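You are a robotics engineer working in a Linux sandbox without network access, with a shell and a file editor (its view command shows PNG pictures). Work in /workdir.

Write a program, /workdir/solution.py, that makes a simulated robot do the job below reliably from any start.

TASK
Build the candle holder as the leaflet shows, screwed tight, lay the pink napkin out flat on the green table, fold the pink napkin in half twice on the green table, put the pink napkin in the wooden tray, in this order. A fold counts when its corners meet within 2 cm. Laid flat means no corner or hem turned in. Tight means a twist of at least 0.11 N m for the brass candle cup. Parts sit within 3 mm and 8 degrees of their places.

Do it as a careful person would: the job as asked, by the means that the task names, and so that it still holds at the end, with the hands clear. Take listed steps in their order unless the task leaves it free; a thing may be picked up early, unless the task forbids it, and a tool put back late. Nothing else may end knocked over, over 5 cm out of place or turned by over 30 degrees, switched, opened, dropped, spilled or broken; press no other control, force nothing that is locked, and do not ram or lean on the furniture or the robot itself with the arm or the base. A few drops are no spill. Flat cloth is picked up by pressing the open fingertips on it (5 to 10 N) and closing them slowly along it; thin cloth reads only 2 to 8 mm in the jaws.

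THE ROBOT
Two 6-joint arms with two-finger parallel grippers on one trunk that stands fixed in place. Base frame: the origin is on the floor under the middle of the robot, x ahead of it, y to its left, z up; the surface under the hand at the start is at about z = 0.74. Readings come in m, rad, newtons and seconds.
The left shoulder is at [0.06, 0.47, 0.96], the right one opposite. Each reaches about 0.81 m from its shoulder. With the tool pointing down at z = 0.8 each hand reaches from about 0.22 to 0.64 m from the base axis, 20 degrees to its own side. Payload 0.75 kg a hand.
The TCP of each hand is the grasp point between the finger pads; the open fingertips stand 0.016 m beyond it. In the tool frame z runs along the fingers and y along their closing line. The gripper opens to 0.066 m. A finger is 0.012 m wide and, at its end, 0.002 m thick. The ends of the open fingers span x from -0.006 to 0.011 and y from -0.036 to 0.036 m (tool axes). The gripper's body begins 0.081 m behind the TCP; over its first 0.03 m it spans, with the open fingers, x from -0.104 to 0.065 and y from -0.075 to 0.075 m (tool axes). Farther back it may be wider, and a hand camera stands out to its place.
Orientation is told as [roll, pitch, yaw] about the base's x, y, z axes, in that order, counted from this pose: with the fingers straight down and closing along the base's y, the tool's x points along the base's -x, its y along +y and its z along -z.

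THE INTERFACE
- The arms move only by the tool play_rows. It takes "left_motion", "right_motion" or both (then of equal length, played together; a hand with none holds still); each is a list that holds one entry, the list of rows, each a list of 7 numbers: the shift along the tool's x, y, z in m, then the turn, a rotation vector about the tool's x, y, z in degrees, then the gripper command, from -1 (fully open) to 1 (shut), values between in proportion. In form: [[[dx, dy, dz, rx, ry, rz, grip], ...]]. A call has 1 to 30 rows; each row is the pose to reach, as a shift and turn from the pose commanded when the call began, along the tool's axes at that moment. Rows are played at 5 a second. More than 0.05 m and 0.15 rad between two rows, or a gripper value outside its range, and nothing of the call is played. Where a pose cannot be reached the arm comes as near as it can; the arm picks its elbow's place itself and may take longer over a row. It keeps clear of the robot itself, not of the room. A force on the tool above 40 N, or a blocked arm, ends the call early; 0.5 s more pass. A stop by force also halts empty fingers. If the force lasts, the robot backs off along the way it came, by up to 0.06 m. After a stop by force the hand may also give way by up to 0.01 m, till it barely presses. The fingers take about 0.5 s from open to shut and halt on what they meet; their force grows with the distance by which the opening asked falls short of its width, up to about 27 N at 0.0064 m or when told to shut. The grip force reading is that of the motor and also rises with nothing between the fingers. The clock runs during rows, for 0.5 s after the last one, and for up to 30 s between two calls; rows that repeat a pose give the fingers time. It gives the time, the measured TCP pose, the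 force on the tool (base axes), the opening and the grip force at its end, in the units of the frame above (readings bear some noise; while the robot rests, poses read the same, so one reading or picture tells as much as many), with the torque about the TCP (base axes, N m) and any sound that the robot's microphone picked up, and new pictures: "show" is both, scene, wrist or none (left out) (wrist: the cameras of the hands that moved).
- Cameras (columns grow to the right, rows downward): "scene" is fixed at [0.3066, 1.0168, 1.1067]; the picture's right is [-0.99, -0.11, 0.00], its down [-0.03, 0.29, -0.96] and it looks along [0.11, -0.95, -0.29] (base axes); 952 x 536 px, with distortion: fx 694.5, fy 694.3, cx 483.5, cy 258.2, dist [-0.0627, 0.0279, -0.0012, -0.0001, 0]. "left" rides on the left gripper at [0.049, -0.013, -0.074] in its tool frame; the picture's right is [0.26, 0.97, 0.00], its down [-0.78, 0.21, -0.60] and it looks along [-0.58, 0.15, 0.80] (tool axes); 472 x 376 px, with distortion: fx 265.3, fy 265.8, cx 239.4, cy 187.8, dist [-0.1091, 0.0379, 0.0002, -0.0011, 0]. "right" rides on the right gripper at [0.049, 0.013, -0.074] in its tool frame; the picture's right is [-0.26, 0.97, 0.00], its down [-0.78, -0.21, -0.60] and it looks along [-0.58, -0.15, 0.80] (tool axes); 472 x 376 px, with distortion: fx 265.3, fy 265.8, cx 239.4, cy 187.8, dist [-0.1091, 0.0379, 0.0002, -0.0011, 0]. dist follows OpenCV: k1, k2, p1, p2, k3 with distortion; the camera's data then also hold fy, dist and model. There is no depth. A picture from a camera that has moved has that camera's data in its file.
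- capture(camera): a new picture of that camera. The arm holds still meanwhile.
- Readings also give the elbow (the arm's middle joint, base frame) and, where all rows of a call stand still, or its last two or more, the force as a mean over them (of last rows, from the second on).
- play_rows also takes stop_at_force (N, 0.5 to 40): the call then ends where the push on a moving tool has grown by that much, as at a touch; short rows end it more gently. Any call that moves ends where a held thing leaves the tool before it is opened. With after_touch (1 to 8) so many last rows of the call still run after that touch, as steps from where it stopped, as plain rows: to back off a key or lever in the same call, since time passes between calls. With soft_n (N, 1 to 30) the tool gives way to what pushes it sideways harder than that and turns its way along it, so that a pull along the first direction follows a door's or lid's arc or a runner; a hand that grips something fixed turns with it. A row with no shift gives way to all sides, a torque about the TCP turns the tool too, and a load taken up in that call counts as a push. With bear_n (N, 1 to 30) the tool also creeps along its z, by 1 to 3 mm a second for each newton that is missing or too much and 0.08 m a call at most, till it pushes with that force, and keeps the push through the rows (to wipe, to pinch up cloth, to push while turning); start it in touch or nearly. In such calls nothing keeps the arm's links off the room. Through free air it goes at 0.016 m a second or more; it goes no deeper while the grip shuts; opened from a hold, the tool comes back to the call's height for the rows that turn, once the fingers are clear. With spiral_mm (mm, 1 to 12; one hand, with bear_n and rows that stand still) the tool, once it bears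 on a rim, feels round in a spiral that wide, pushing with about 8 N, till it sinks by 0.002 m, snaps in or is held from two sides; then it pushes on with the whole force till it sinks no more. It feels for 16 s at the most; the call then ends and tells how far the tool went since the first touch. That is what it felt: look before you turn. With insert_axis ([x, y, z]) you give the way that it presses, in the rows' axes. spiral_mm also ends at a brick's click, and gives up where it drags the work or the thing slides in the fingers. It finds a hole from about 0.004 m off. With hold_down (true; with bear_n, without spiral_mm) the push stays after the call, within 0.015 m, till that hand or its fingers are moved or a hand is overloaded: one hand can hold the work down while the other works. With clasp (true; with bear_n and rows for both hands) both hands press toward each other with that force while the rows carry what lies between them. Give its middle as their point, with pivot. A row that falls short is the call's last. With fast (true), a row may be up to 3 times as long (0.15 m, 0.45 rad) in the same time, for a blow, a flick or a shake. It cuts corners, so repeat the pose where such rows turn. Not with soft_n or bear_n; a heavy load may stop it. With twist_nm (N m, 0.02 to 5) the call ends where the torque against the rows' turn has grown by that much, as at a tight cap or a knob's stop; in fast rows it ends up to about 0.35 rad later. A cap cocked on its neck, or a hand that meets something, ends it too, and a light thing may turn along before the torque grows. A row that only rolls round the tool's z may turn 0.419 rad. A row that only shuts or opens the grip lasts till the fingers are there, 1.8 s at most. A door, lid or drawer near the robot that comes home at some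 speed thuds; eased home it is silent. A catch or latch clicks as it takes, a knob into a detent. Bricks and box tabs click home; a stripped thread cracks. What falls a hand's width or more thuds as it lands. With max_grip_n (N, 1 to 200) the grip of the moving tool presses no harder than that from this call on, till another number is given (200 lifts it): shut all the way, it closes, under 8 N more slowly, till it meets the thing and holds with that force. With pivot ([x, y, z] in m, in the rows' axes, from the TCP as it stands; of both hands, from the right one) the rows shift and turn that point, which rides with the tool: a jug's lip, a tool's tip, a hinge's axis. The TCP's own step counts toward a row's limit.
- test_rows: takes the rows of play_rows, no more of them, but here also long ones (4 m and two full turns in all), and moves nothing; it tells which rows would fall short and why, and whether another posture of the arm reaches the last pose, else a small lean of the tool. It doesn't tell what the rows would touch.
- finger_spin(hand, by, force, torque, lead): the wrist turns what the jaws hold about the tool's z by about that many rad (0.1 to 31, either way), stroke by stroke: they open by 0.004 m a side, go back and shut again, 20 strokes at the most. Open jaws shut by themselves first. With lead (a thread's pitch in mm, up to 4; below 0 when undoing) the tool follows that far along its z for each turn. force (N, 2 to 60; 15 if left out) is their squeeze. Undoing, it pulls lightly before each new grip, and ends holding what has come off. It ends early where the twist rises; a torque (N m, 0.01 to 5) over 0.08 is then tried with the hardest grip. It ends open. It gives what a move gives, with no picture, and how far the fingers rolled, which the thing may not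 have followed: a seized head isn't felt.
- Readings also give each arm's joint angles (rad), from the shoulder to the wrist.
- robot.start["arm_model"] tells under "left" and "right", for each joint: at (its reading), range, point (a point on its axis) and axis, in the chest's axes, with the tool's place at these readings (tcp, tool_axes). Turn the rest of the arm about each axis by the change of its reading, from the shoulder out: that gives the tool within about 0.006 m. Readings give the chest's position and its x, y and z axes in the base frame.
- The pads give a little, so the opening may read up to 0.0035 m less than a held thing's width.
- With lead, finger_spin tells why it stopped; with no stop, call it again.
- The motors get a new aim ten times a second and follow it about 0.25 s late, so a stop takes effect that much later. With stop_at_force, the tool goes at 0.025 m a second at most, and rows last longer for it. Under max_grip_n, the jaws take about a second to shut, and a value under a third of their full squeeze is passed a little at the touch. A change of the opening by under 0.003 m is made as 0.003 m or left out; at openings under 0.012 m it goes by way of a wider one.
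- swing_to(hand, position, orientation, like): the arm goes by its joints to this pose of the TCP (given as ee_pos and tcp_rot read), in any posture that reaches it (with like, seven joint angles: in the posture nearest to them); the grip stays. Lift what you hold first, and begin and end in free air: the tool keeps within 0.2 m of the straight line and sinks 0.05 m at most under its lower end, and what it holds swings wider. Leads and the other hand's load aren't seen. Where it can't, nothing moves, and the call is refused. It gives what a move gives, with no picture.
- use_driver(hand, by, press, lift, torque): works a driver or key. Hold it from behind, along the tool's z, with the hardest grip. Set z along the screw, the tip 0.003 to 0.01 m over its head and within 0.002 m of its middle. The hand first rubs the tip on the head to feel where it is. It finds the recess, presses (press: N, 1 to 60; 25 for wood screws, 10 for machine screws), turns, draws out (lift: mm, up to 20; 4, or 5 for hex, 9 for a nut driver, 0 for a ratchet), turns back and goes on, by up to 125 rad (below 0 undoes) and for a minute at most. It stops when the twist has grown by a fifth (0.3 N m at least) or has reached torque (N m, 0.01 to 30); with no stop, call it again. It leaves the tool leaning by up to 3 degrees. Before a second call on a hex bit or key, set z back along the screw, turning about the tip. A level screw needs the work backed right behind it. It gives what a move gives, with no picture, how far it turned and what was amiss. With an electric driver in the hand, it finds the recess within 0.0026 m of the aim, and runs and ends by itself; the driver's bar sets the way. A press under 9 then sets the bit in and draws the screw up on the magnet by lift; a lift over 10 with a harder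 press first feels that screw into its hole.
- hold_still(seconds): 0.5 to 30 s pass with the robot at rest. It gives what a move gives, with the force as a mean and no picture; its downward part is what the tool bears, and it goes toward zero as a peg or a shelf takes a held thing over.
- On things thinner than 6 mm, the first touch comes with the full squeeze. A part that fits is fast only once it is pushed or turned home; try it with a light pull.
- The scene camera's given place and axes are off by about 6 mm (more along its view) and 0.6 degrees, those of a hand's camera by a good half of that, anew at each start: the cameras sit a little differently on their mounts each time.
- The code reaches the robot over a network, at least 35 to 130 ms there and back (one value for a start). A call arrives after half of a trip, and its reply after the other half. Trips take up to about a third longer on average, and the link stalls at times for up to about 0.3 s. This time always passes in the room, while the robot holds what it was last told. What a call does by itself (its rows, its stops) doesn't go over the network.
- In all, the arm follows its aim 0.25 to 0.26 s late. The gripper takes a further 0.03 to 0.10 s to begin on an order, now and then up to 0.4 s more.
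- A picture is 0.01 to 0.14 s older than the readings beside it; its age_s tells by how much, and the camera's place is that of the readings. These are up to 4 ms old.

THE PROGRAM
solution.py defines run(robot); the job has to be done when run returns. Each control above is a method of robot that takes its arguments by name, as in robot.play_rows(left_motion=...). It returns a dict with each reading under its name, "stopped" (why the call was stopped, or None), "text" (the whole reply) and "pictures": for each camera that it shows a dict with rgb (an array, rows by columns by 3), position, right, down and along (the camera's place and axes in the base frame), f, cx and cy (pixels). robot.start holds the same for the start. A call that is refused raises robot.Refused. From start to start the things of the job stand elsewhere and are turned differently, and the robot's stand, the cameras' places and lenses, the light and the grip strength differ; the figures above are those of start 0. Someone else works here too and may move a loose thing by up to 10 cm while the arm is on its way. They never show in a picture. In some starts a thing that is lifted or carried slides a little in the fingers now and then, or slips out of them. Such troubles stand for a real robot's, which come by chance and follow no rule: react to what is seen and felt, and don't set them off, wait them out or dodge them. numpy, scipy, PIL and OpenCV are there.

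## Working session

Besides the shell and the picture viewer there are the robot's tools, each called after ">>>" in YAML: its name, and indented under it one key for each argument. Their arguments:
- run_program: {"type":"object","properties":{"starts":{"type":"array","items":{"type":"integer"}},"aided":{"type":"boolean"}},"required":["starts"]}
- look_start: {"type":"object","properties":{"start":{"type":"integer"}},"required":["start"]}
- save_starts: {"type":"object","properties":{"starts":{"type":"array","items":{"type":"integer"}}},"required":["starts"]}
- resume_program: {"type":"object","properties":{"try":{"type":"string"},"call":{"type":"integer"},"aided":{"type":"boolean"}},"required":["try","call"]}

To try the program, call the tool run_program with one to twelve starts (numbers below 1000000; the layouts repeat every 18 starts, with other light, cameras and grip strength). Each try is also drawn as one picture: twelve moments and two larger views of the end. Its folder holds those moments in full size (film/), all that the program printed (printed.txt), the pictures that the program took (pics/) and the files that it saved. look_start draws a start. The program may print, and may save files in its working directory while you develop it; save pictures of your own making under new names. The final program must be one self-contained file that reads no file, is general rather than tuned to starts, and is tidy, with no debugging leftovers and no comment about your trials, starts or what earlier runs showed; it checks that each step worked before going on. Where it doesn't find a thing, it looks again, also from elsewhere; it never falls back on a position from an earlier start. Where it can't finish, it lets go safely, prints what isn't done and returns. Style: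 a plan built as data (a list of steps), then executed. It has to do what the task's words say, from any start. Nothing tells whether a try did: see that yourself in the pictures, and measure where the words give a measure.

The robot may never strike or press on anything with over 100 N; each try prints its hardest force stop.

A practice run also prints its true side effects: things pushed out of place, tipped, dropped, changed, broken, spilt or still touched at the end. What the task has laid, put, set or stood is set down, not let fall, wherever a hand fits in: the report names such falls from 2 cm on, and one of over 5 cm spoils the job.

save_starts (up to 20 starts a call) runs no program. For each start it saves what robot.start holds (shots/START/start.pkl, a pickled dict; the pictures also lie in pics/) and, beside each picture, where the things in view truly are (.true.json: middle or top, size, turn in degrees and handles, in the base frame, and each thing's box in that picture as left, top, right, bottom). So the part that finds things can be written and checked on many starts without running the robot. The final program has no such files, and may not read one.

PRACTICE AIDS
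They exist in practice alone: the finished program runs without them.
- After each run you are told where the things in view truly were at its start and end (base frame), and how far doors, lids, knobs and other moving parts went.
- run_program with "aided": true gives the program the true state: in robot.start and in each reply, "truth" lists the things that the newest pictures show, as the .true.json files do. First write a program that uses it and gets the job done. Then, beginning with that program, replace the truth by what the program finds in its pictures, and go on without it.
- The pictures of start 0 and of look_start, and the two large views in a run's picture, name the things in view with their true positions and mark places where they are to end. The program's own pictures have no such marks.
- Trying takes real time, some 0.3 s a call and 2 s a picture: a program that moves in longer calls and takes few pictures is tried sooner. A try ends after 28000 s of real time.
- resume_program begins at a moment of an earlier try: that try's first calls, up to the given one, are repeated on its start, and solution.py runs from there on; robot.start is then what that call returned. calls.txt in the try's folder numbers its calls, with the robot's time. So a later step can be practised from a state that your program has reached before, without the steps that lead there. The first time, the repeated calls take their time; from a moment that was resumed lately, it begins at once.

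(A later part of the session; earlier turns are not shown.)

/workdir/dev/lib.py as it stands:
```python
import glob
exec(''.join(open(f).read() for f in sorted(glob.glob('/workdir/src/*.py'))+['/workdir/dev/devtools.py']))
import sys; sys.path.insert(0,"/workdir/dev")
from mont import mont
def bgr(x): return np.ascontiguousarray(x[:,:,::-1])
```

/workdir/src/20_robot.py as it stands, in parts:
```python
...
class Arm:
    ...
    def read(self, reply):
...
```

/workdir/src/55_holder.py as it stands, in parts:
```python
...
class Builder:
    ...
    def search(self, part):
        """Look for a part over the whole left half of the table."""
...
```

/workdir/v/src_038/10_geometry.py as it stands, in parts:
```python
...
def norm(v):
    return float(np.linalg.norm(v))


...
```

```bash
cd /workdir; cat > dev/r1.py <<'E'
"""LOOK after each step name, with true corner gaps"""
import sys,re,glob,ast,numpy as np,itertools
for b in sys.argv[1].split(','):
  for d in sorted(glob.glob(f'/workdir/runs/{b}_start*'),key=lambda s:int(s.split('start')[1])):
    step=None
    try: lines=open(d+'/dev.txt').read().split('\n')
    except: continue
    for l in lines:
        if l.startswith('W STEP'): step=l[7:]
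        if l.startswith('LOOK') and step and re.search(sys.argv[2],step) and '[[' in l:
            c=np.array(ast.literal_eval(l[l.index('[['):]))
            g=sorted(np.linalg.norm(a[:2]-b_[:2]) for a,b_ in itertools.combinations(c,2))
            print(d.split('/')[-1],step[-10:],l[5:l.index('[[')].replace('.]',']').replace('. ',' '),'gaps',np.round(g).astype(int),'z',c[:,2])
E
python3 dev/r1.py 038,040 'in half$'; python3 dev/r1.py 038,040 'again|tray'
```

```text
038_start8 in in half 390 rt 1124 area 0.503 [158 315 155 312] [351 349] [162 327] True 0.52 0.749  gaps [  2   8 319 321 325 326] z [1 6 3 1]
038_start8 in in half 696 rt 2507 area 0.495 [160 314 157 309] [346 352] [171 326] True 0.5 0.758  gaps [  1  35 293 294 321 322] z [ 3  1 12  3]
038_start10 in in half 497 rt 1405 area 0.483 [155 304 153 314] [353 338] [161 326] True 0.51 0.757  gaps [  9  25 315 322 324 331] z [12  1  1  1]
038_start10 in in half 786 rt 2697 area 0.518 [161 305 157 319] [352 349] [170 328] True 0.51 0.75  gaps [  1   8 318 318 326 326] z [1 1 5 8]
038_start11 in in half 69 rt 368 area 0.508 [156 315 154 316] [355 348] [165 329] True 0.51 0.75  gaps [  2   6 318 319 322 323] z [6 4 1 1]
038_start11 in in half 543 rt 2626 area 0.328 [183 138 115 264] [213 267] [171 294] True 0.28 0.79  gaps [ 13 120 209 210 224 231] z [1 7 1 7]
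038_start12 in in half 474 rt 1550 area 0.512 [161 318 156 309] [351 351] [164 327] True 0.51 0.747  gaps [  4  12 316 319 327 331] z [1 6 1 1]
038_start12 in in half 623 rt 2347 area 0.505 [160 320 150 312] [359 344] [163 334] True 0.51 0.755  gaps [  6   8 317 323 323 329] z [2 1 1 9]
038_start13 in in half 414 rt 1282 area 0.481 [151 308 153 305] [336 348] [158 328] True 0.51 0.756  gaps [  4   8 322 324 325 327] z [6 2 1 1]
038_start17 in in half 455 rt 1506 area 0.49 [160 304 150 297] [350 325] [164 330] True 0.52 0.763  gaps [ 17  45 310 321 326 338] z [3 3 1 1]
038_start17 in in half 650 rt 2358 area 0.487 [155 316 156 304] [346 347] [161 328] True 0.5 0.754  gaps [  4   4 320 322 322 324] z [ 1 10  9  1]
040_start4 in in half 81 rt 342 area 0.5 [160 315 151 301] [348 341] [166 331] [10  5  1  6] True 0.51 0.754  gaps [  5   6 318 323 323 327] z [9 2 1 1]
040_start11 in in half 71 rt 344 area 0.511 [154 321 158 305] [352 347] [164 333] [ 3  6  4 12] True 0.51 0.754  gaps [  2   3 320 320 320 321] z [2 4 1 1]
040_start22 in in half 59 rt 313 area 0.49 [156 309 147 308] [344 344] [161 324] [5 6 1 9] True 0.5 0.758  gaps [  2   6 318 320 322 324] z [10  3  1  1]
040_start29 in in half 127 rt 745 area 0.496 [168 311 147 303] [353 336] [169 330] [5 1 6 5] True 0.51 0.756  gaps [  5  16 314 318 326 331] z [2 3 1 1]
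040_start33 in in half 206 rt 933 area 0.513 [163 317 156 304] [348 350] [166 335] [ 8  1 11  5] True 0.51 0.754  gaps [ 14  28 308 321 325 337] z [ 2  4  3 11]
040_start40 in in half 71 rt 333 area 0.504 [158 320 155 308] [354 348] [167 332] [6 4 1 7] True 0.5 0.756  gaps [  2   4 317 318 319 320] z [12  2  1  1]
040_start47 in in half 107 rt 450 area 0.494 [157 304 154 305] [339 344] [162 323] [6 5 3 4] True 0.52 0.753  gaps [  6   7 316 319 322 325] z [2 7 7 1]
040_start58 in in half 59 rt 318 area 0.488 [152 309 153 308] [340 347] [159 331] [2 5 0 9] True 0.49 0.761  gaps [  2   5 319 321 321 323] z [10  3  1  1]
040_start65 in in half 71 rt 361 area 0.492 [158 295 152 302] [331 341] [162 322] [11  2  3  6] True 0.51 0.753  gaps [  1   9 319 320 325 326] z [1 4 5 1]
040_start69 in in half 105 rt 684 area 0.512 [161 315 156 311] [352 348] [167 332] [1 7 4 0] True 0.51 0.755  gaps [  7  10 312 318 321 326] z [ 1 14  4  1]
038_start8 half again 407 rt 1303 area 0.284 [161 130 160 163] [235 197] [181 219] True 0.3 0.773  gaps [ 30  63  69  81  95 121] z [1 1 1 1]
038_start8 half again 713 rt 2646 area 0.252 [151 138 149 154] [217 201] [168 165] True 0.26 0.766  gaps [ 7 11 18 32 34 38] z [ 1  1 16  3]
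038_start8 n the tray 737 rt 2760 area 0.272 [168 145 145 158] [213 223] [171 180] True 0.26 0.777  gaps [12 21 22 34 46 48] z [ 6  7 24  8]
038_start10 half again 514 rt 1537 area 0.265 [153 138 149 156] [224 196] [173 186] True 0.27 0.774  gaps [ 8 10 11 35 41 46] z [12  1  1  2]
038_start10 half again 803 rt 2810 area 0.264 [157 151 157 162] [227 216] [180 167] True 0.27 0.756  gaps [ 2 12 14 27 33 35] z [4 2 5 1]
038_start10 n the tray 828 rt 2924 area 0.302 [148 149 187 201] [281 193] [201 221] True 0.27 0.79  gaps [ 18  64 159 161 164 169] z [48 46  6  6]
038_start12 half again 491 rt 1670 area 0.29 [191 156 152 139] [248 200] [195 193] True 0.3 0.77  gaps [ 30  52  58  61 103 108] z [1 1 1 5]
038_start12 half again 640 rt 2451 area 0.294 [143 170 154 138] [230 193] [226 188] True 0.31 0.768  gaps [ 39  61  61  87  97 133] z [1 5 1 1]
038_start13 half again 431 rt 1473 area 0.269 [143 139 152 182] [239 192] [182 186] True 0.28 0.778  gaps [ 7 28 30 37 58 65] z [5 1 1 1]
038_start17 half again 472 rt 1603 area 0.327 [187 155 170 153] [254 215] [214 203] True 0.34 0.767  gaps [ 19  23 128 134 146 150] z [3 1 1 1]
038_start17 half again 667 rt 2536 area 0.297 [192 155 157 136] [237 216] [199 195] True 0.31 0.769  gaps [ 31  39  59  71  90 101] z [ 8  7 12  1]
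040_start4 half again 114 rt 538 area 0.289 [159 154 161 167] [241 211] [207 185] [ 1  3 47  0] True 0.29 0.77  gaps [ 18  67  98  98 134 142] z [ 1  1 16  1]
040_start4 n the tray 139 rt 712 area 0.217 [106 136 163 121] [164 203] [184 152] [34 23 41 52] True 0.22 0.787  gaps [38 43 45 60 72 80] z [6 6 8 6]
040_start11 half again 104 rt 595 area 0.291 [164 156 150 134] [198 227] [203 185] [30 19 17  2] True 0.29 0.768  gaps [ 35  50  58  92 105 137] z [1 1 1 1]
040_start11 n the tray 130 rt 758 area 0.262 [165 141 145 158] [218 212] [180 191] [23  0  1  9] True 0.26 0.778  gaps [ 21  38  66  86 103 121] z [7 6 6 6]
040_start22 half again 90 rt 498 area 0.291 [176 151 173 160] [230 237] [183 172] [18  6  9  2] True 0.29 0.761  gaps [ 5 14 31 36 42 47] z [11  1  1  1]
040_start22 n the tray 116 rt 698 area 0.27 [180 153 155 146] [222 226] [183 164] [16  5  4  6] True 0.26 0.771  gaps [ 4  9 30 31 37 37] z [14  6  7  6]
040_start29 half again 158 rt 948 area 0.292 [179 152 181 125] [218 235] [188 177] [ 3  6 20 25] True 0.3 0.764  gaps [ 9 20 25 41 47 48] z [1 1 2 1]
040_start29 n the tray 183 rt 1161 area 0.206 [148 120 157 108] [171 208] [177 145] [30 21 32 27] True 0.21 0.794  gaps [11 31 42 58 69 97] z [6 6 8 6]
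040_start33 half again 239 rt 1112 area 0.301 [183 131 177 152] [232 224] [193 182] [23 25  5  7] True 0.3 0.763  gaps [10 20 23 35 43 45] z [3 3 1 1]
040_start33 n the tray 265 rt 1290 area 0.269 [193 140 143 140] [215 219] [197 169] [21  6 13 10] True 0.26 0.781  gaps [ 7 16 22 38 44 53] z [ 8 12  6  6]
040_start40 half again 104 rt 543 area 0.302 [147 174 168 147] [211 237] [203 182] [ 2 21  3  4] True 0.29 0.775  gaps [18 25 60 73 81 96] z [7 1 1 1]
040_start47 half again 140 rt 659 area 0.331 [176 170 183 147] [223 254] [224 187] [ 8 12  4  1] True 0.33 0.768  gaps [ 48  54  65  85  86 125] z [1 1 0 5]
040_start58 half again 92 rt 531 area 0.32 [183 164 153 155] [208 251] [230 190] [35  3  6  5] True 0.32 0.767  gaps [ 19  48  67  67  85 132] z [6 1 1 1]
040_start58 n the tray 117 rt 761 area 0.233 [152 144 142 148] [208 206] [169 167] [11  5 20  6] True 0.22 0.789  gaps [14 31 58 65 72 83] z [10  5  6  8]
040_start65 half again 104 rt 574 area 0.279 [153 136 174 152] [219 216] [186 181] [31 44  4  2] True 0.28 0.765  gaps [ 2 22 23 56 58 69] z [1 1 1 0]
040_start65 n the tray 131 rt 734 area 0.271 [172 143 156 149] [221 219] [177 183] [ 2  0  2 36] True 0.28 0.772  gaps [ 3  4  6 56 59 62] z [9 6 6 6]
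040_start69 half again 138 rt 847 area 0.281 [160 160 176 158] [227 235] [183 166] [ 9  3 10  0] True 0.29 0.759  gaps [12 21 24 33 40 50] z [-2 14  1  1]
040_start69 n the tray 164 rt 1015 area 0.274 [181 157 165 132] [228 222] [184 183] [20  3  3  1] True 0.28 0.774  gaps [13 18 31 36 47 55] z [ 6 16  7  6]
```

```bash
cd /workdir; cat src/55_holder.py
```

```text
# --------------------------------------------------------------------------------------------
# Building the candle holder
# --------------------------------------------------------------------------------------------

class Builder:
    """The left hand's work on the candle holder."""

    def __init__(self, body, room):
        self.body, self.room, self.arm = body, room, body.left
        self.held = None        # the part in the fingers
        self.middle = None      # the middle of its underside, in tool axes
        self.axis = None        # and its axis
        self.level = 0.0        # how much higher than it is the holder's place feels to the hand

    def go(self, *path, **options):
        return self.body.go(self.arm, *path, **options)

    def over(self, xy, height, rot):
        """The pose near this orientation that has the fingertips at this height over a place."""
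        return self.arm.reaching(at(xy, height), rot) or (at(xy, height) - TIP * rot[:, 2], rot)

    def fly(self, pose, **options):
        """Take the empty hand over everything on the table to a pose."""
        height = max(height for _, _, height in self.room.things()) + 0.035
        here = self.arm.pose
        if norm(pose[0][:2] - here[0][:2]) > 0.02 or norm(turn_of(pose[1] @ here[1].T)) > 0.3:
            if self.arm.tip[2] < TABLE_Z + height - 0.01:
                self.go(self.over(self.arm.tip, height, here[1]))
            self.body.travel({self.arm: raised(pose, max(0, TABLE_Z + height + TIP - pose[0][2]))}, **options)
        self.go(pose, **options)

    def crowding(self, part, pos, rot):
        """For poses with the fingers round a part: how hemmed in the hand is; infinite where it cannot go."""
        arm = self.arm
        outward = 0.015 * unit((pos - arm.shoulder) * [1, 1, 0])
        hand = [hand_box((pos, rot)), Box(pos + rot @ [0.003, 0, 0], rot, (0.012, part.gap / 2 + 0.008, TIP)),
                Box(pos + rot @ [0, 0, -0.05], rot, (0.03, part.gap / 2 + 0.022, 0.034))]
        open_to_it = arm.reaches(pos, rot) & arm.reaches(pos + outward + 0.04 * UP, rot) & (hand[0].gap(TABLE) > 0)
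        cost = np.where(open_to_it, 0.1 * arm.wrist(pos, rot)[:, 5] ** 2, np.inf)
        for box in self.room.boxes(part):
            cost += 400 * np.maximum(0.012 - np.min([own.gap(box) for own in hand], 0), 0)
        return cost

    def grasp_pose(self, part, xy, view=None):
        """The most upright pose that has the fingertips down round a standing part, clear of its neighbours."""
        yaws, leans = np.meshgrid(np.radians(np.arange(-90, 91, 10)), np.arange(-10, 17) * 0.05)
        rot = np.array([attitude(self.arm.bearing(xy) + yaw, lean) for yaw, lean in zip(yaws.flat, leans.flat)])
        pos = at(xy, part.ledge + 0.005) - rot @ [0.001, 0, TIP - 0.005]
        cost = self.crowding(part, pos, rot) + 6 * np.abs(leans).ravel()
        if view and part.ledge == 0:
            tips = [at(xy) + rot @ [x, y * part.gap / 2, 0] for x in (-0.008, 0, 0.012) for y in (-1.1, -0.9, 0.9, 1.1)]
            cost += 3 * view.sample(is_cloth(view.tint).astype(np.float32), np.array(tips)).mean(0)
        return cheapest(cost, pos, rot, "the " + part.name + " is out of reach")

    def search(self, part):
        """Look for a part over the whole left half of the table."""
        views = []
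        for x, y, yaw in ((0.28, 0.40, -0.3), (0.42, 0.42, -1.0), (0.42, 0.25, -0.2), (0.30, 0.18, -0.6), (0.36, 0.05, 0.2)):
            self.fly(self.over((x, y), 0.22, attitude(yaw)), grip=-1)
            views.append(self.body.view(self.arm))
        xy, fit = find_part(views, part.patch, (0.48, 0.22), 0.38, 0.003, others=self.room.others(part))
        say("W search", part.name, xy, fit)
        if fit < 0.3:
            raise Again("the " + part.name + " is not to be seen")
        self.room.places[part] = xy

    def sight(self, part):
        """Hover over a part until it is seen standing right under the hand. Returns the pose to take it in."""
        view, others = None, self.room.others(part)
        for _ in range(8):
            xy = self.room.places[part]
            rot = self.grasp_pose(part, xy, view)[1]
            self.fly(self.over(xy, 0.11, rot), grip=-1)
            view = self.body.view(self.arm)
            found, fit = find_part([view], part.patch, xy, 0.015, others=others)
            if fit < 0.5:
                found, fit = find_part([view], part.patch, xy, 0.12, 0.002, others=others)
            axis = UP
            if fit > 0.35 and part.profile:
                found, axis, fit = find_stance(view, part, found, others)
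            say("W sight", part.name, found, axis[2], round(fit, 2), true_of(self.body, part) - np.r_[found, 0])
            if fit < 0.35:
                self.search(part)
                continue
            self.room.places[part] = found
            pose = self.grasp_pose(part, found, view)
            if norm(found - xy) < 0.012 and axis[2] == 0:
                self.stand_up(part, found, axis)
            elif norm(found - xy) < 0.012 and norm(turn_of(pose[1] @ rot.T)) < 0.4:
                return pose
        raise Again("the " + part.name + " is not where it was seen")

    def sink(self, pose, heights):
        """Come down to a pose by these heights over it, mending the hand's drift at each."""
        for height in heights:
            self.body.follow({self.arm: [between(self.arm.pose, raised(pose, height), 0.6), raised(pose, height)]})
        for _ in range(3):
            if norm((pose[0] - self.arm.pos)[:2]) > 0.0009:
                self.body.follow({self.arm: [raised(pose, heights[-1])]})

    def shut(self, part):
        """Shut the fingers on a part. Tells whether it is in them; if not, they open again."""
        arm = self.arm
        self.body.still([arm], [grip_for(width) for width in np.linspace(arm.width, part.width - 0.003, 4)[1:]] + [1])
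        say("W grip", part.name, arm.width, arm.force)
        if not -0.005 < arm.width - part.width < 0.003:
            self.body.still([arm], [grip_for(part.gap)])
            return False
        self.held = part
        return True

    def close_on(self, part, pose, above, hold, foot, axis):
        """From above a pose, feel for its ledge with the fingertips, rise by hold and grip the part."""
        arm, body = self.arm, self.body
        body.still([arm], [grip_for(part.gap)])
        self.sink(pose, [above - 0.005])
        self.go(raised(pose, 0.003), speed=0.05)
        body.follow({arm: [raised(pose, -0.001)] * 2}, press=2.0)
        level = arm.pos[2] - pose[0][2]
        say("W touch", part.name, arm.pos - pose[0], arm.force)
        if level > 0.007:
            self.go(raised(pose, above))
            raise Again("a finger came down on something beside the " + part.name)
        body.follow({arm: [raised(pose, level + hold * share) for share in (0, 0.4, 0.8, 1, 1, 1)]})
        if hold > 0.005:
            body.settle({arm: raised(pose, level + hold)}, within=0.0015, tries=2)
        self.note_hold(foot + level * UP, axis)
        if not self.shut(part):
            raise Again("the " + part.name + " is not in the fingers")

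    def note_hold(self, foot, axis):
        """Note how a part with this underside and axis sits between the fingers."""
        self.axis = unit(self.arm.rot.T @ axis * [1, 0, 1])
        self.middle = self.arm.rot.T @ (foot - self.arm.pos) * [1, 0, 1]

    def take(self, part):
        """Find a part and grip it where it stands."""
        pose, seen = self.sight(part), self.room.places[part]
        above = part.height - part.ledge + 0.012
        self.go(raised(pose, above), grip=-1)
        view = self.body.view(self.arm)
        xy, fit = find_stance(view, part, seen, self.room.others(part))[::2] if part.profile else find_part([view], part, seen, 0.012)
        say("W near", part.name, xy, round(fit, 2), xy - seen, true_of(self.body, part) - np.r_[xy, 0])
        if fit < 0.3 or norm(xy - seen) > 0.008:
            raise Again("the " + part.name + " has moved")
        self.close_on(part, (pose[0] + np.r_[xy - seen, 0], pose[1]), above, part.hold - part.ledge, at(xy), UP)
        if part is CUP:
            self.centre_grip()

    def centre_grip(self):
        """Grip the part anew where it stands, if it sits so near an edge of the pads that it could spring out."""
        arm, part, seen = self.arm, self.held, self.see_held()
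        off, foot = (seen - self.middle)[0], arm.pos + arm.rot @ seen
        if abs(off) > 0.003:
            self.held = None
            self.body.still([arm], [grip_for(part.gap)])
            self.body.settle({arm: (arm.pos + off * arm.rot[:, 0] * [1, 1, 0], arm.rot)}, tries=2)
            self.note_hold(foot, UP)
            if not self.shut(part):
                raise Again("the " + part.name + " is not in the fingers")

    def stand_up(self, part, xy, axis):
        """Grip a part that has fallen over aslant from its top end, and set it down upright.

        Where the wrist cannot lean that way, grip it from above and only lay it crosswise to the arm.
        """
        arm = self.arm
        ways = [(way, lean) for way in (1, -1) for lean in (0, 0.65, 0.7, 0.75, 0.8, 0.85, 0.9, 0.95)]
        rot = np.array([attitude(heading(-way * axis), way * lean) for way, lean in ways])
        grasp = at(xy, part.radius) + axis * (part.hold + 0.005 - part.height / 2)
        lowest = np.minimum(0.008 * rot[:, 2, :1], -0.002 * rot[:, 2, :1])
        pos = grasp - rot[:, :, 2] * (TIP + (part.radius + lowest) / rot[:, 2, 2:])
        cost = self.crowding(part, pos, rot) + [4 * abs(lean - 0.8 - 0.1 * way) for way, lean in ways]
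        pose = cheapest(cost, pos, rot, "the " + part.name + " lies out of reach")
        self.fly(raised(pose, 0.045), grip=-1)
        seen, pointing, fit = find_stance(self.body.view(arm), part, xy, self.room.others(part))
        say("W lying", part.name, seen, pointing, fit, seen - xy, pose[1][:, 2])
        if norm(seen - xy) > 0.01 or pointing @ axis < 0.9:
            raise Again("the " + part.name + " does not lie as it seemed to")
        self.close_on(part, (pose[0] + np.r_[seen - xy, 0], pose[1]), 0.045, 0.0005, at(seen, part.radius) - axis * part.height / 2, axis)
        if pose[1][2, 2] < -0.99:
            spot = self.spots_near(part)[0]
            crosswise = arm.pos[2] * UP + np.r_[spot, 0], attitude(arm.bearing(spot) + math.copysign(math.pi / 2, arm.q[5]))
            height = max(height for _, _, height in self.room.things(part)) + 0.015
            self.carry(raised(arm.pose, height), raised(crosswise, height), crosswise, speed=0.1)
            self.room.places[part] = spot
            self.let_go()
        else:
            self.put_aside()

    def held_at(self):
        return self.arm.pos + self.arm.rot @ self.middle

    def see_held(self):
        """Where the held part seems to sit in the fingers, in tool axes."""
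        thought = self.held_at()
        xy, fit = find_part([self.body.view(self.arm)], self.held, thought, 0.012, 0.0004, thought[2] - TABLE_Z)
        say("W hand", self.held.name, self.arm.rot.T @ np.r_[xy - thought[:2], 0], round(fit, 2))
        if fit < 0.3:
            raise Again("the " + self.held.name + " sits askew in the fingers")
        return self.middle + self.arm.rot.T @ np.r_[xy - thought[:2], 0] * [1, 0, 1]

    def holding(self, xy, base, yaw):
        """The pose that has the held part upright, with its underside at this height over a place."""
        rot = attitude(yaw)
        swing = np.cross(rot @ self.axis, UP)
        rot = turn(unit(swing) * math.asin(norm(swing))) @ rot
        return at(xy, base) - rot @ self.middle, rot

    def check_held(self):
        if self.arm.width < self.held.width - 0.005:
            part, self.held = self.held, None
            self.room.places[FOOT if part in self.room.built else part] = self.held_at()[:2]
            raise Again("the " + part.name + " has slipped out")

    def carry(self, *path, **options):
        """Move with the held part, and make sure that it is still there."""
        for _ in range(3):
            stopped = self.go(*path, **options)
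            self.check_held()
            if not stopped:
                return
            path = path[-1:]
        raise Again("the arm is held up")

    def bring(self, xy, base, yaw):
        """Carry the held part over whatever is in the way, to a height over a place."""
        arm, part, start = self.arm, self.held, self.held_at()
        radius = COLLAR.radius if part in self.room.built else max(part.radius, 0.045)
        line = np.linspace(start[:2], xy, 30)
        height = max([0.012] + [height + 0.012 for place, own, height in self.room.things(part)
                                if np.linalg.norm(line - place, axis=1).min() < own + radius])
        path = [self.holding(start, height, yaw_of(arm.rot)), self.holding(xy, height, yaw)]
        if (arm.rot @ self.axis)[2] > 0.9 and arm.follows(*path):
            self.carry(path[0], speed=0.08)
            self.carry(path[1], self.holding(xy, base, yaw), speed=0.15)
            return
        height = max(height for _, _, height in self.room.things()) + 0.04
        self.carry(raised(arm.pose, height), speed=0.1)
        self.body.travel({arm: self.holding(xy, height, yaw)}, speed=0.15)
        self.check_held()
        self.carry(self.holding(xy, height, yaw), self.holding(xy, base, yaw), speed=0.1)

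    def let_go(self):
        """Open the fingers a little and lift them off the part."""
        arm, part = self.arm, self.held
        self.body.follow({arm: [arm.pose] * 2})
        self.body.still([arm], [grip_for(width) for width in np.linspace(part.width, part.gap, 3)])
        self.held = None
        self.go(raised(arm.pose, part.height - part.hold + 0.015), speed=0.08)

    def put(self, spots):
        """Set the held part down at one of these spots, the earlier the better. Returns the table's felt height."""
        arm, part = self.arm, self.held
        yaws = np.radians(np.arange(-180, 180, 20))
        poses = [self.holding(xy, 0, arm.bearing(xy) + yaw) for xy in spots for yaw in yaws]
        pos, rot = map(np.array, zip(*poses))
        cost = self.crowding(part, pos, rot) + 0.03 * np.repeat(np.arange(len(spots)), len(yaws))
        pos, rot = cheapest(cost + 0.1 * np.abs(arm.wrist(pos, rot)[:, 5] - arm.q[5]), pos, rot, "no free spot is in reach")
        xy, yaw = (pos + rot @ self.middle)[:2], yaw_of(rot)
        self.bring(xy, 0.012, yaw)
        self.carry(self.holding(xy, 0.002, yaw), speed=0.03)
        self.body.follow({arm: [self.holding(xy, -0.002, yaw)] * 2}, press=2.0)
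        place = self.held_at()
        say("W put", part.name, place, arm.force, rot[:, 2])
        self.room.places[FOOT if part in self.room.built else part] = place[:2]
        self.let_go()
        return place[2] - TABLE_Z

    def spots_near(self, part):
        here, radius = self.held_at()[:2], COLLAR.radius if part in self.room.built else max(part.radius, 0.045)
        return self.room.free_spots(self.arm, part, radius, lambda xy: -np.linalg.norm(xy - here, axis=1))

    def put_aside(self):
        self.put(self.spots_near(self.held))

    def sites(self, part):
        """Spots for the holder: as far from the napkin's side of the table as there is room."""
        here = self.room.places[FOOT]
        return self.room.free_spots(self.arm, part, COLLAR.radius, lambda xy: xy[:, 1] - 0.25 * np.linalg.norm(xy - here, axis=1))

    def set_foot(self):
        self.take(FOOT)
        self.level = self.put(self.sites(FOOT))
        self.room.built.append(FOOT)

    def find_stud(self, part):
        """Find the stud by a part on it, from opposite sides so that the errors of the views cancel."""
        arm, base = self.arm, part.seat + self.level
        for _ in range(3):
            xy, views = self.room.places[FOOT], []
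            self.fly(self.over(xy, max(0.105, base + part.height + 0.02), attitude(arm.bearing(xy) + math.pi / 2)), grip=-1)
            for swing in (0, math.pi):
                if swing:
                    self.body.roll(arm, swing)
                views.append(self.body.view(arm))
            (a, fit_a), (b, fit_b) = (find_part([view], part, xy, 0.02, 0.0005, base) for view in views)
            say("W stack", part.name, (a + b) / 2, a - b, round(min(fit_a, fit_b), 2), true_of(self.body, part) - np.r_[(a + b) / 2, 0])
            if min(fit_a, fit_b) > 0.5 and norm(a - b) < 0.008 and norm(a + b - 2 * xy) < 0.025:
                self.room.places[FOOT] = (a + b) / 2
                return True
            xy, fit = find_part(views, part, xy, 0.13, 0.002, base)
            if fit < 0.4 or part not in self.room.built:
                return False
            self.room.places[FOOT] = xy
        return False

    def look_at_holder(self):
        """Find the holder anew, by the uppermost of its broad parts."""
        if not self.find_stud([part for part in self.room.built if not part.profile][-1]):
            raise Again("the holder is not to be seen")

    def holder_is_below(self):
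        """Whether the holder shows past the held part."""
        part, covers = (COLLAR, (is_red, is_brass)) if COLLAR in self.room.built else (FOOT, (is_teal,))
        xy, fit = find_part([self.body.view(self.arm)], part, self.room.places[FOOT], 0.01, 0.002, part.seat + self.level, covers)
        say("W check", xy - self.room.places[FOOT], round(fit, 2))
        return fit > 0.25

    def over_stud(self, part):
        return norm(self.room.places[part] - self.room.places[FOOT]) < 0.01

    def enter(self, part, rim):
        """Take a part to the holder and start it over the stud's top or into the cup's mouth, at the height rim."""
        arm, body = self.arm, self.body
        self.take(part)
        if self.axis[2] > -0.999:
            self.put_aside()
            self.take(part)
        seen = self.see_held()
        if part is not CANDLE:      # too little of it shows between the fingers
            self.middle = seen
        xy, start, rim = self.room.places[FOOT], self.held_at()[:2], rim + self.level
        yaw = arm.bearing(xy)
        self.bring(xy + min(0.11, norm(start - xy)) * unit(start - xy), rim + 0.02, yaw)
        if norm(self.see_held() - seen) > (0.009 if part is CANDLE else 0.003):
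            raise Again("the " + part.name + " has shifted in the fingers")
        self.carry(self.holding(xy, rim + 0.02, yaw), speed=0.12)
        if not self.holder_is_below():
            raise Again("the holder has moved")
        pose = self.holding(xy, rim, yaw)
        self.sink(pose, [0.012, 0.007, 0.004])
        self.check_held()
        body.view(arm)
        say("W above", "true off", true_of(body, part) - true_of(body, FOOT) - np.r_[self.held_at()[:2] - xy, self.held_at()[2] - TABLE_Z - self.level], "believed", self.held_at() - at(xy, rim))
        self.carry(raised(pose, -0.006), speed=0.02, rest=1)
        say("W tried", self.held_at() - at(xy, rim), arm.force)
        if self.held_at()[2] > TABLE_Z + rim - 0.003:
            body.still([arm], [1] * 5, bear_n=5, spiral_mm=4)
            say("W spiral", self.held_at() - at(xy, rim), arm.force)
        off = self.held_at() - at(xy, rim)
        if off[2] > -0.003 or norm(off[:2]) > 0.009 or (part is CUP and off[2] < -0.011):
            self.carry(raised(pose, 0.025), speed=0.05)
            raise Again("the " + part.name + " does not go on")

    def seat(self, part, rim):
        """Put a part on the holder, lower it until it rests, and see that it sits there."""
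        if not self.over_stud(part):
            self.enter(part, rim)
            xy, yaw = self.held_at()[:2], yaw_of(self.arm.rot)
            self.carry(self.holding(xy, part.seat + self.level + 0.002, yaw), speed=0.04)
            self.body.follow({self.arm: [self.holding(xy, part.seat + self.level - 0.001, yaw)] * 2}, press=2.0)
            level = self.held_at()[2] - TABLE_Z - part.seat
            say("W seat", part.name, round(level - self.level, 4), round(level, 4), self.arm.force)
            if level - self.level > 0.006:
                self.carry(self.holding(xy, rim + self.level + 0.025, yaw), speed=0.04)
                raise Again("the " + part.name + " does not come to rest in its place")
            self.room.places[FOOT] = self.room.places[part] = self.held_at()[:2]
            self.level = level
            self.let_go()
        if not self.find_stud(part):
            self.search(part)
            raise Again("the " + part.name + " is not in its place")
        self.room.built.append(part)

    def thread(self, part):
        self.seat(part, FOOT.height)

    def stand_candle(self):
        self.seat(CANDLE, CUP.seat + CUP.height)

    def bear_down(self, force):
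        self.body.follow({self.arm: [self.arm.pose] * 2}, press=force)

    def grip_cup(self, xy):
        """With open fingers round the cup on its stud, take hold of it well above the dish."""
        pose = at(xy, self.level + CUP.seat + 0.002 + CUP.hold + TIP), attitude(yaw_of(self.arm.rot))
        self.body.settle({self.arm: pose}, tries=2)
        if self.shut(CUP):
            return
        self.look_at_holder()
        if norm(self.room.places[FOOT] - xy) > 0.008:
            self.room.places[CUP] = self.room.places[FOOT]
            raise Again("the holder has moved")
        self.search(CUP)
        raise Again("the candle cup has left the stud")

    def screw_cup(self):
        """Screw the cup down, bearing on it so that the foot does not turn along, until the twist is high."""
        arm, body, turned, slipped = self.arm, self.body, 0.0, 0
        if self.over_stud(CUP):
            xy = self.room.places[FOOT]
            self.fly(self.over(xy, 0.105, attitude(arm.bearing(xy))), grip=grip_for(CUP.gap))
            self.grip_cup(xy)
            turned = 8.0
        else:
            self.enter(CUP, FOOT.height)
        for _ in range(18):
            if arm.q[5] < -1.7:
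                self.held, xy = None, arm.pos[:2]
                self.room.places[FOOT] = self.room.places[CUP] = xy
                self.bear_down(0)
                body.still([arm], [grip_for(CUP.width + 0.01)] * 2)
                body.roll(arm, arm.q[5] - 2.6)
                self.grip_cup(xy)
            self.bear_down(6 if turned < 17 else 9)
            before = arm.q[5]
            stopped = body.roll(arm, min(2.2, arm.q[5] + 2.1), 0.12, twist_nm=0.08)
            turned += before - arm.q[5]
            body.view(arm)
            say("W turn", round(turned, 2), arm.torque[2], arm.force[2], round(arm.tip[2] - TABLE_Z, 4), true_of(body, CUP), [body.robot.truth[n]["yaw"] for n in ("birch foot", "brass candle cup")])
            if stopped and turned > 8:
                self.bear_down(10)
                stopped = body.roll(arm, 0.45, 0.03, twist_nm=0.16)
                body.view(arm)
                say("W tight", bool(stopped), arm.torque[2], arm.force[2], [body.robot.truth[n]["yaw"] for n in ("birch foot", "brass candle cup")])
                slipped += turned > 17
                if (stopped or slipped == 3) and abs(arm.width - CUP.width) < 0.005:
                    break
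        else:
            self.let_go()
            raise Failed("the candle cup does not get tight")
        self.bear_down(0)
        self.room.places[FOOT] = arm.pos[:2]
        self.room.built.append(CUP)
        self.note_hold(at(arm.pos, self.level), UP)

    def clear_holder(self):
        """Move the holder by its cup if that leaves more room for the napkin, and let go of it."""
        if self.held:
            sites = self.sites(CUP)
            if sites[0][1] > self.room.places[FOOT][1] + 0.03:
                self.level = self.put(sites)
            else:
                self.let_go()
        self.look_at_holder()

    def recover(self):
        """After a mishap, set down what is held and make sure where the holder stands."""
        if self.held:
            self.put_aside()
        if self.room.built and not any(self.over_stud(part) for part in PARTS if part not in self.room.built):
            self.look_at_holder()
```

```bash
cd /workdir; cat dev/q4.py; python3 dev/q4.py 040 | cut -c1-200
```

```text
"""flatness measures against the truth, from logged looks"""
exec(open('/workdir/dev/lib.py').read())
import re
for d in sorted(glob.glob(f'runs/{sys.argv[1]}_start*')):
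    looks=[l for l in open(d+'/dev.txt') if l.startswith('LOOK') and float(l.split()[5])>0.93]
    if not looks: continue
    L,b,V=logged_views(d); load_cal(b,d.split('start')[1],V)
    for l in looks:
        n=int(l.split()[1]); vs=[v for v in V if n-1<=v.n<=n and v.arm]
        t=vs[-1].truth.get('pink napkin') or vs[0].truth['pink napkin']; c=np.array(t['own_corners'])
        nap=Napkin(vs,c.mean(0)[:2])
        off=np.linalg.norm(nap.quad[:,None]-c[:,:2],axis=2); k=off.argmin(1); c=c[k]
        print(d[-2:],n,round(nap.area/SIDE**2,2),int(nap.is_flat()),'miss',(nap.missing*1000).round().astype(int),'off',(off.min(1)*1000).round().astype(int),'z',((c[:,2]-TABLE_Z)*1000).round().astype(int),'diag',(np.linalg.norm(c[:2]-c[2:],axis=1)*1000).round().astype(int),(nap.diagonals*1000).round().astype(int),t['lies_open'],round((t['top_z']-TABLE_Z)*1000))
    del L,V
11 42 0.98 0 miss [1 3 3 9] off [ 6  2 10  6] z [1 2 1 1] diag [443 458] [429 451] 0.97 12
11 54 1.01 1 miss [9 3 0 9] off [ 7  3 11  6] z [1 1 1 1] diag [457 459] [441 452] 0.99 5
15 113 0.95 0 miss [6 1 8 5] off [10 26  2  5] z [5 1 1 1] diag [453 388] [443 412] 0.95 16
15 125 0.95 0 miss [5 1 6 8] off [11 26  2  6] z [3 1 2 1] diag [437 408] [427 430] 0.93 16
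15 137 0.96 0 miss [7 6 8 6] off [11 25  3  6] z [6 1 1 1] diag [453 397] [443 419] 0.95 15
15 158 0.98 0 miss [ 6  6  5 10] off [11 25  2 20] z [4 1 2 0] diag [455 373] [444 413] 0.96 16
15 172 0.95 0 miss [ 9  5  6 13] off [11 24  0 18] z [3 1 2 0] diag [446 364] [436 402] 0.93 18
22 42 0.98 1 miss [2 7 3 8] off [ 3  1 13  8] z [ 1  2  1 10] diag [447 451] [435 444] 0.96 10
29 110 0.99 1 miss [2 5 3 8] off [ 8  2 12 14] z [1 1 1 1] diag [449 462] [435 449] 0.99 8
33 68 0.97 0 miss [13 20  2  2] off [16 22  3  8] z [1 1 1 1] diag [425 402] [435 415] 0.96 18
33 113 0.97 0 miss [ 1 22  5  4] off [19 31  2  7] z [1 1 1 1] diag [427 418] [432 432] 0.95 13
33 123 0.96 0 miss [ 2 20  7  4] off [17 31  1  7] z [1 1 2 1] diag [437 405] [442 421] 0.95 15
33 135 0.97 0 miss [ 3 22  5  5] off [18 29  2  7] z [1 1 1 1] diag [426 419] [430 433] 0.97 13
33 156 0.97 0 miss [ 6 22  3  6] off [ 8 31  2  7] z [1 1 1 1] diag [448 410] [439 423] 0.95 11
33 177 0.95 0 miss [ 4 13  6  6] off [13 15  4  8] z [ 1 -6  1  1] diag [453 439] [438 428] 0.95 15
33 189 0.99 1 miss [3 8 4 4] off [12 11  2  8] z [1 1 1 2] diag [455 459] [441 444] 0.98 11
t4 52 0.95 0 miss [4 4 2 6] off [ 5  3 14  9] z [10  1  1  7] diag [434 456] [426 446] 0.93 13
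t4 64 0.98 1 miss [3 4 1 4] off [ 3  3 14  7] z [ 3  1  1 11] diag [453 456] [440 448] 0.96 11
40 54 0.99 1 miss [ 4  5  0 13] off [ 3  2 11  7] z [ 1  1  1 10] diag [454 453] [443 446] 0.98 10
47 42 0.96 0 miss [ 5 15  1  9] off [ 5  6 11 13] z [1 3 2 1] diag [445 431] [431 424] 0.96 22
47 66 0.98 0 miss [3 8 0 4] off [ 6 12 11 12] z [1 1 2 1] diag [452 435] [439 436] 0.98 15
47 78 0.96 0 miss [ 3 10  0  4] off [ 7  9 11 12] z [1 1 2 2] diag [445 439] [433 438] 0.96 14
47 90 0.99 1 miss [3 8 0 4] off [ 7  3 11 12] z [1 1 2 2] diag [453 456] [441 443] 0.99 11
58 42 0.99 1 miss [0 6 2 7] off [ 4  2 13  9] z [ 1  1  1 11] diag [450 453] [438 446] 0.98 11
65 42 0.96 0 miss [ 7  7  3 16] off [ 8 18 11 10] z [5 2 1 0] diag [437 417] [424 442] 0.95 20
65 54 0.99 1 miss [ 4 11  1 16] off [ 8  4 11 12] z [5 4 1 0] diag [454 425] [440 433] 0.98 20
69 88 0.99 1 miss [5 4 4 6] off [13  8  1  3] z [ 1 11  1 15] diag [457 443] [443 435] 0.99 15
```

```bash
cd /workdir; cat > dev/r2.py <<'E'
"""flatten sequences"""
import sys,re,glob
for b in sys.argv[1].split(','):
  for d in sorted(glob.glob(f'/workdir/runs/{b}_start*'),key=lambda s:int(s.split('start')[1])):
    step=''; o=[]
    for l in open(d+'/dev.txt'):
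        if l.startswith('W STEP'):
            step=l[7:]
            if 'flat' in step: o.append('\n   >')
        if 'flat' not in step: continue
        if l.startswith('LOOK'): o.append(f'{l.split()[1]}:{float(l.split()[5]):.2f}')
        if l.startswith('W sweep'): o.append(('N' if l.split()[2]=='-1' else 'F')+'('+l.split()[3]+')')
        if l.startswith('W square'): o.append('sq')
        if l.startswith('W tug'): o.append('tug')
        if l.startswith('W shake'): o.append('shake')
        if l.startswith('W AGAIN'): o.append('!'+l[8:30].strip())
    print(d.split('/')[-1],*o)
E
python3 dev/r2.py 040,038
```

```text
040_start4 
   > 21:0.33 N(314) 42:0.92 sq 52:0.95 sq 64:0.98
040_start11 
   > 21:0.29 N(304) 42:0.98 sq 54:1.01
040_start15 
   > 21:0.25 N(228) 48:0.52 F(260) 69:0.85 N(284) 91:0.84 sq 103:0.91 sq 113:0.95 sq 125:0.95 sq 137:0.96 F(314) 158:0.99 N(289) !the fingers have not g 
   > 172:0.95 N(254) 193:0.83 sq 205:0.82
040_start22 
   > 21:0.33 N(317) 42:0.98
040_start29 
   > 21:0.29 N(309) !the fingers have not g 
   > 35:0.32 N(317) 56:0.80 sq 68:0.76 F(315) 89:0.91 N(290) 110:0.99
040_start33 
   > 21:0.25 N(226) 46:0.66 F(312) 68:0.97 N(320) 89:0.89 sq 101:0.87 sq 113:0.97 sq 123:0.96 sq 135:0.97 F(325) 156:0.97 N(336) 177:0.95 sq 189:0.99
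040_start40 
   > 21:0.33 N(318) 42:0.91 sq 54:0.99
040_start47 
   > 21:0.30 N(303) 42:0.96 sq 54:0.93 sq 66:0.98 sq 78:0.96 sq 90:0.99
040_start51 
   > 21:0.25 N(255) 46:0.63 F(296) 70:0.79 N(268) 91:0.73 F(309) 112:0.82 N(309) 133:0.88 sq 145:0.84 sq 157:0.82 F(283) 178:0.87 N(288) 200:0.88 sq 212:0.85 sq 224:0.84 F(283) 245:0.88
040_start58 
   > 21:0.33 N(318) 42:0.99
040_start65 
   > 21:0.29 N(317) 42:0.96 sq 54:0.99
040_start69 
   > 21:0.25 N(226) 43:0.63 F(279) 67:0.79 N(313) 88:0.99
038_start0
038_start2
038_start3 
   > 406:0.29 N(271) 427:0.69 F(284) !the fingers have not g 
   > 441:0.72 F(284) !the fingers have not g 
   > 455:0.74 F(277) 475:0.89 N(321) !the fingers have not g 
   > 489:0.87 N(295) !the fingers have not g 
   > 503:0.87 N(293) 524:0.95 sq 536:0.95 sq 546:0.95 sq 558:0.95 sq 570:0.95 F(319) !the fingers have not g 
   > 584:0.90 F(302) 604:0.93 N(314) 625:0.44 N(296) 646:0.35 649:0.38 F(318) !the fingers have not g 
   > 663:0.39 F(300) 683:0.85 N(276) !the fingers have not g 
   > 697:0.84 N(266) !the fingers have not g
038_start4
038_start6 
   > 473:0.27 N(288) !the fingers have not g 
   > 487:0.29 N(299) 508:0.60 F(264) !the fingers have not g 
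   > 522:0.61 F(260) !the fingers have not g 
   > 536:0.61 F(241) !the fingers have not g 
   > 550:0.60 F(277) !the fingers have not g 
   > 564:0.59 F(269) !the fingers have not g 
   > 578:0.59 F(230) !the fingers have not g 
   > 592:0.60 F(278) !the fingers have not g
038_start8 
   > 328:0.37 N(324) 349:0.95 sq 361:0.95 sq 373:0.99 
   > 410:0.28 F(279) 430:0.53 N(290) !the fingers have not g 
   > 444:0.58 N(283) 464:0.88 467:0.98 sq 479:0.96 sq 489:1.00 sq 501:0.99 sq 513:0.97 F(314) !the fingers have not g 
   > 527:0.95 F(297) !the fingers have not g 
   > 541:0.94 F(294) 561:0.98 N(305) 581:1.00 sq 591:0.99 sq 603:0.98 sq 615:0.98 sq 627:0.98 F(279) 647:0.89 N(315) 667:0.96 sq 679:0.98
038_start10 
   > 413:0.35 N(293) 434:0.93 sq 446:0.98 sq 458:0.96 sq 468:0.96 sq 480:0.97 
   > 517:0.27 F(356) 537:0.16 tug 549:0.35 tug 559:0.35 N(261) 580:0.33 583:0.33 F(271) 603:0.85 N(358) !the fingers have not g 
   > 617:0.86 N(303) !the fingers have not g 
   > 631:0.86 N(321) 652:0.92 sq 664:0.93 sq 676:0.92 sq 688:0.93 sq 700:0.92 F(323) 720:0.94 N(318) !the fingers have not g 
   > 734:0.95 N(316) !the fingers have not g 
   > 748:0.95 N(307) 769:0.99
038_start11 
   > 31:0.29 N(302) 52:0.99 
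   > 72:0.51 F(325) 92:0.48 N(291) 113:0.36 F(344) 134:0.65 N(269) 155:0.62 158:0.68 F(301) 178:0.90 N(327) 198:0.88 201:0.94 sq 213:0.94 sq 225:0.97 sq 237:0.93 F(333) 258:0.89 N(327) !the fingers have not g 
   > 272:0.88 N(315) !the fingers have not g 
   > 286:0.92 N(310) 306:0.86 sq 318:0.86 sq 330:0.96 sq 342:0.96 sq 354:0.94 F(310) !the fingers have not g 
   > 368:0.96 F(331) 388:0.39 N(303) 409:0.94 sq 421:0.94 sq 433:0.94 sq 445:0.95 sq 457:0.94 F(340) 477:0.92 N(309) !the fingers have not g 
   > 491:0.93 N(310) !the fingers have not g 
   > 505:0.94 N(314) 525:0.99 
   > 546:0.28 F(288) !the fingers have not g 
   > 560:0.30 F(281) !the fingers have not g 
   > 574:0.30 F(284) 594:0.64 N(263) 615:0.86 618:0.89 sq 630:0.90 sq 642:0.90 sq 654:0.90 F(319) 674:0.92 N(319) 694:0.87 sq 706:0.91 sq 718:0.92 sq 730:0.95 sq 742:0.96 F(333) 762:0.95 N(329) !the fingers have not g
038_start12 
   > 329:0.28 N(291) 350:0.79 sq 362:0.79 F(316) 382:0.98 N(321) !the fingers have not g 
   > 396:0.98 N(312) !the fingers have not g 
   > 410:0.97 N(302) !the fingers have not g 
   > 424:0.97 N(299) 445:0.99 sq 457:1.00 
   > 494:0.29 F(298) 514:0.40 N(288) 535:0.61 538:0.81 sq 550:0.78 F(294) 571:0.77 N(311) 591:0.97 594:0.97 sq 606:0.97 
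   > 643:0.29 F(304) !the fingers have not g 
   > 657:0.29 F(296) !the fingers have not g 
   > 671:0.30 F(322) 692:0.26 N(317) !the fingers have not g 
   > 706:0.25 N(320) !the fingers have not g 
   > 720:0.26 N(326) !the fingers have not g
038_start13 
   > 352:0.37 N(311) !the fingers have not g 
   > 366:0.38 N(313) 387:0.94 sq 397:1.00 
   > 434:0.27 F(299) 454:0.38 N(310) !the fingers have not g 
   > 468:0.34 N(376) 488:0.33 491:0.42 F(299) 511:0.65 N(290) 532:0.63 535:0.70 F(321) !the fingers have not g 
   > 549:0.70 F(306) 569:0.63 N(283) 590:0.61 593:0.64 F(324) 613:0.89 N(299) 634:0.90 sq 646:0.88 sq 658:0.91 sq 670:0.92 F(294) !the fingers have not g 
   > 684:0.90 F(297) !the fingers have not g 
   > 698:0.91 N(322) 718:0.40 721:0.69 724:0.81 sq
038_start15 
   > 342:0.26 N(225) 363:0.60 366:0.68 F(315) 387:0.82 N(315) 408:0.71 411:0.75 sq 423:0.86 sq 435:0.89 F(269) !the fingers have not g 
   > 449:0.89 F(291) 469:0.92 N(264) !the fingers have not g 
   > 483:0.91 N(332) 504:0.79 sq 516:0.81 F(308) !the fingers have not g 
   > 530:0.82 F(286) !the fingers have not g 
   > 544:0.82 F(289) 564:0.89 N(308) 584:0.82 sq 596:0.82 F(277) !the fingers have not g 
   > 610:0.82 F(256) 630:0.87 N(309) 651:0.60 F(283) 671:0.93 N(322) !the fingers have not g 
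   > 685:0.91 N(312) !the fingers have not g 
   > 699:0.94 N(305) !the fingers have not g
038_start17 
   > 309:0.34 N(334) !the fingers have not g 
   > 323:0.36 N(312) !the fingers have not g 
   > 337:0.37 N(337) 358:0.84 sq 370:0.87 sq 382:0.90 F(319) 402:0.77 N(313) 422:0.93 425:0.95 sq 437:0.97 
   > 475:0.33 F(305) 495:0.42 N(316) !the fingers have not g 
   > 509:0.39 N(280) 529:0.59 532:0.78 sq 544:0.90 sq 554:0.87 F(283) !the fingers have not g 
   > 568:0.84 F(254) 588:0.85 N(303) 608:0.77 sq 620:0.94 sq 632:0.97 
   > 670:0.29 F(303) 690:0.38 N(269) !the fingers have not g 
   > 704:0.36 N(367) 724:0.17 727:0.26 F(272) !the fingers have not g 
   > 741:0.26 F(296) 761:0.41 N(266) 781:0.66 784:0.78 sq 796:0.91 sq 806:0.90 F(322) 826:0.85 N(310) 846:0.84 849:0.84 sq 861:0.86 sq 873:0.95 sq 885:0.91 F(326) !the fingers have not g 
   > 899:0.90 F(274) !the fingers have not g
```

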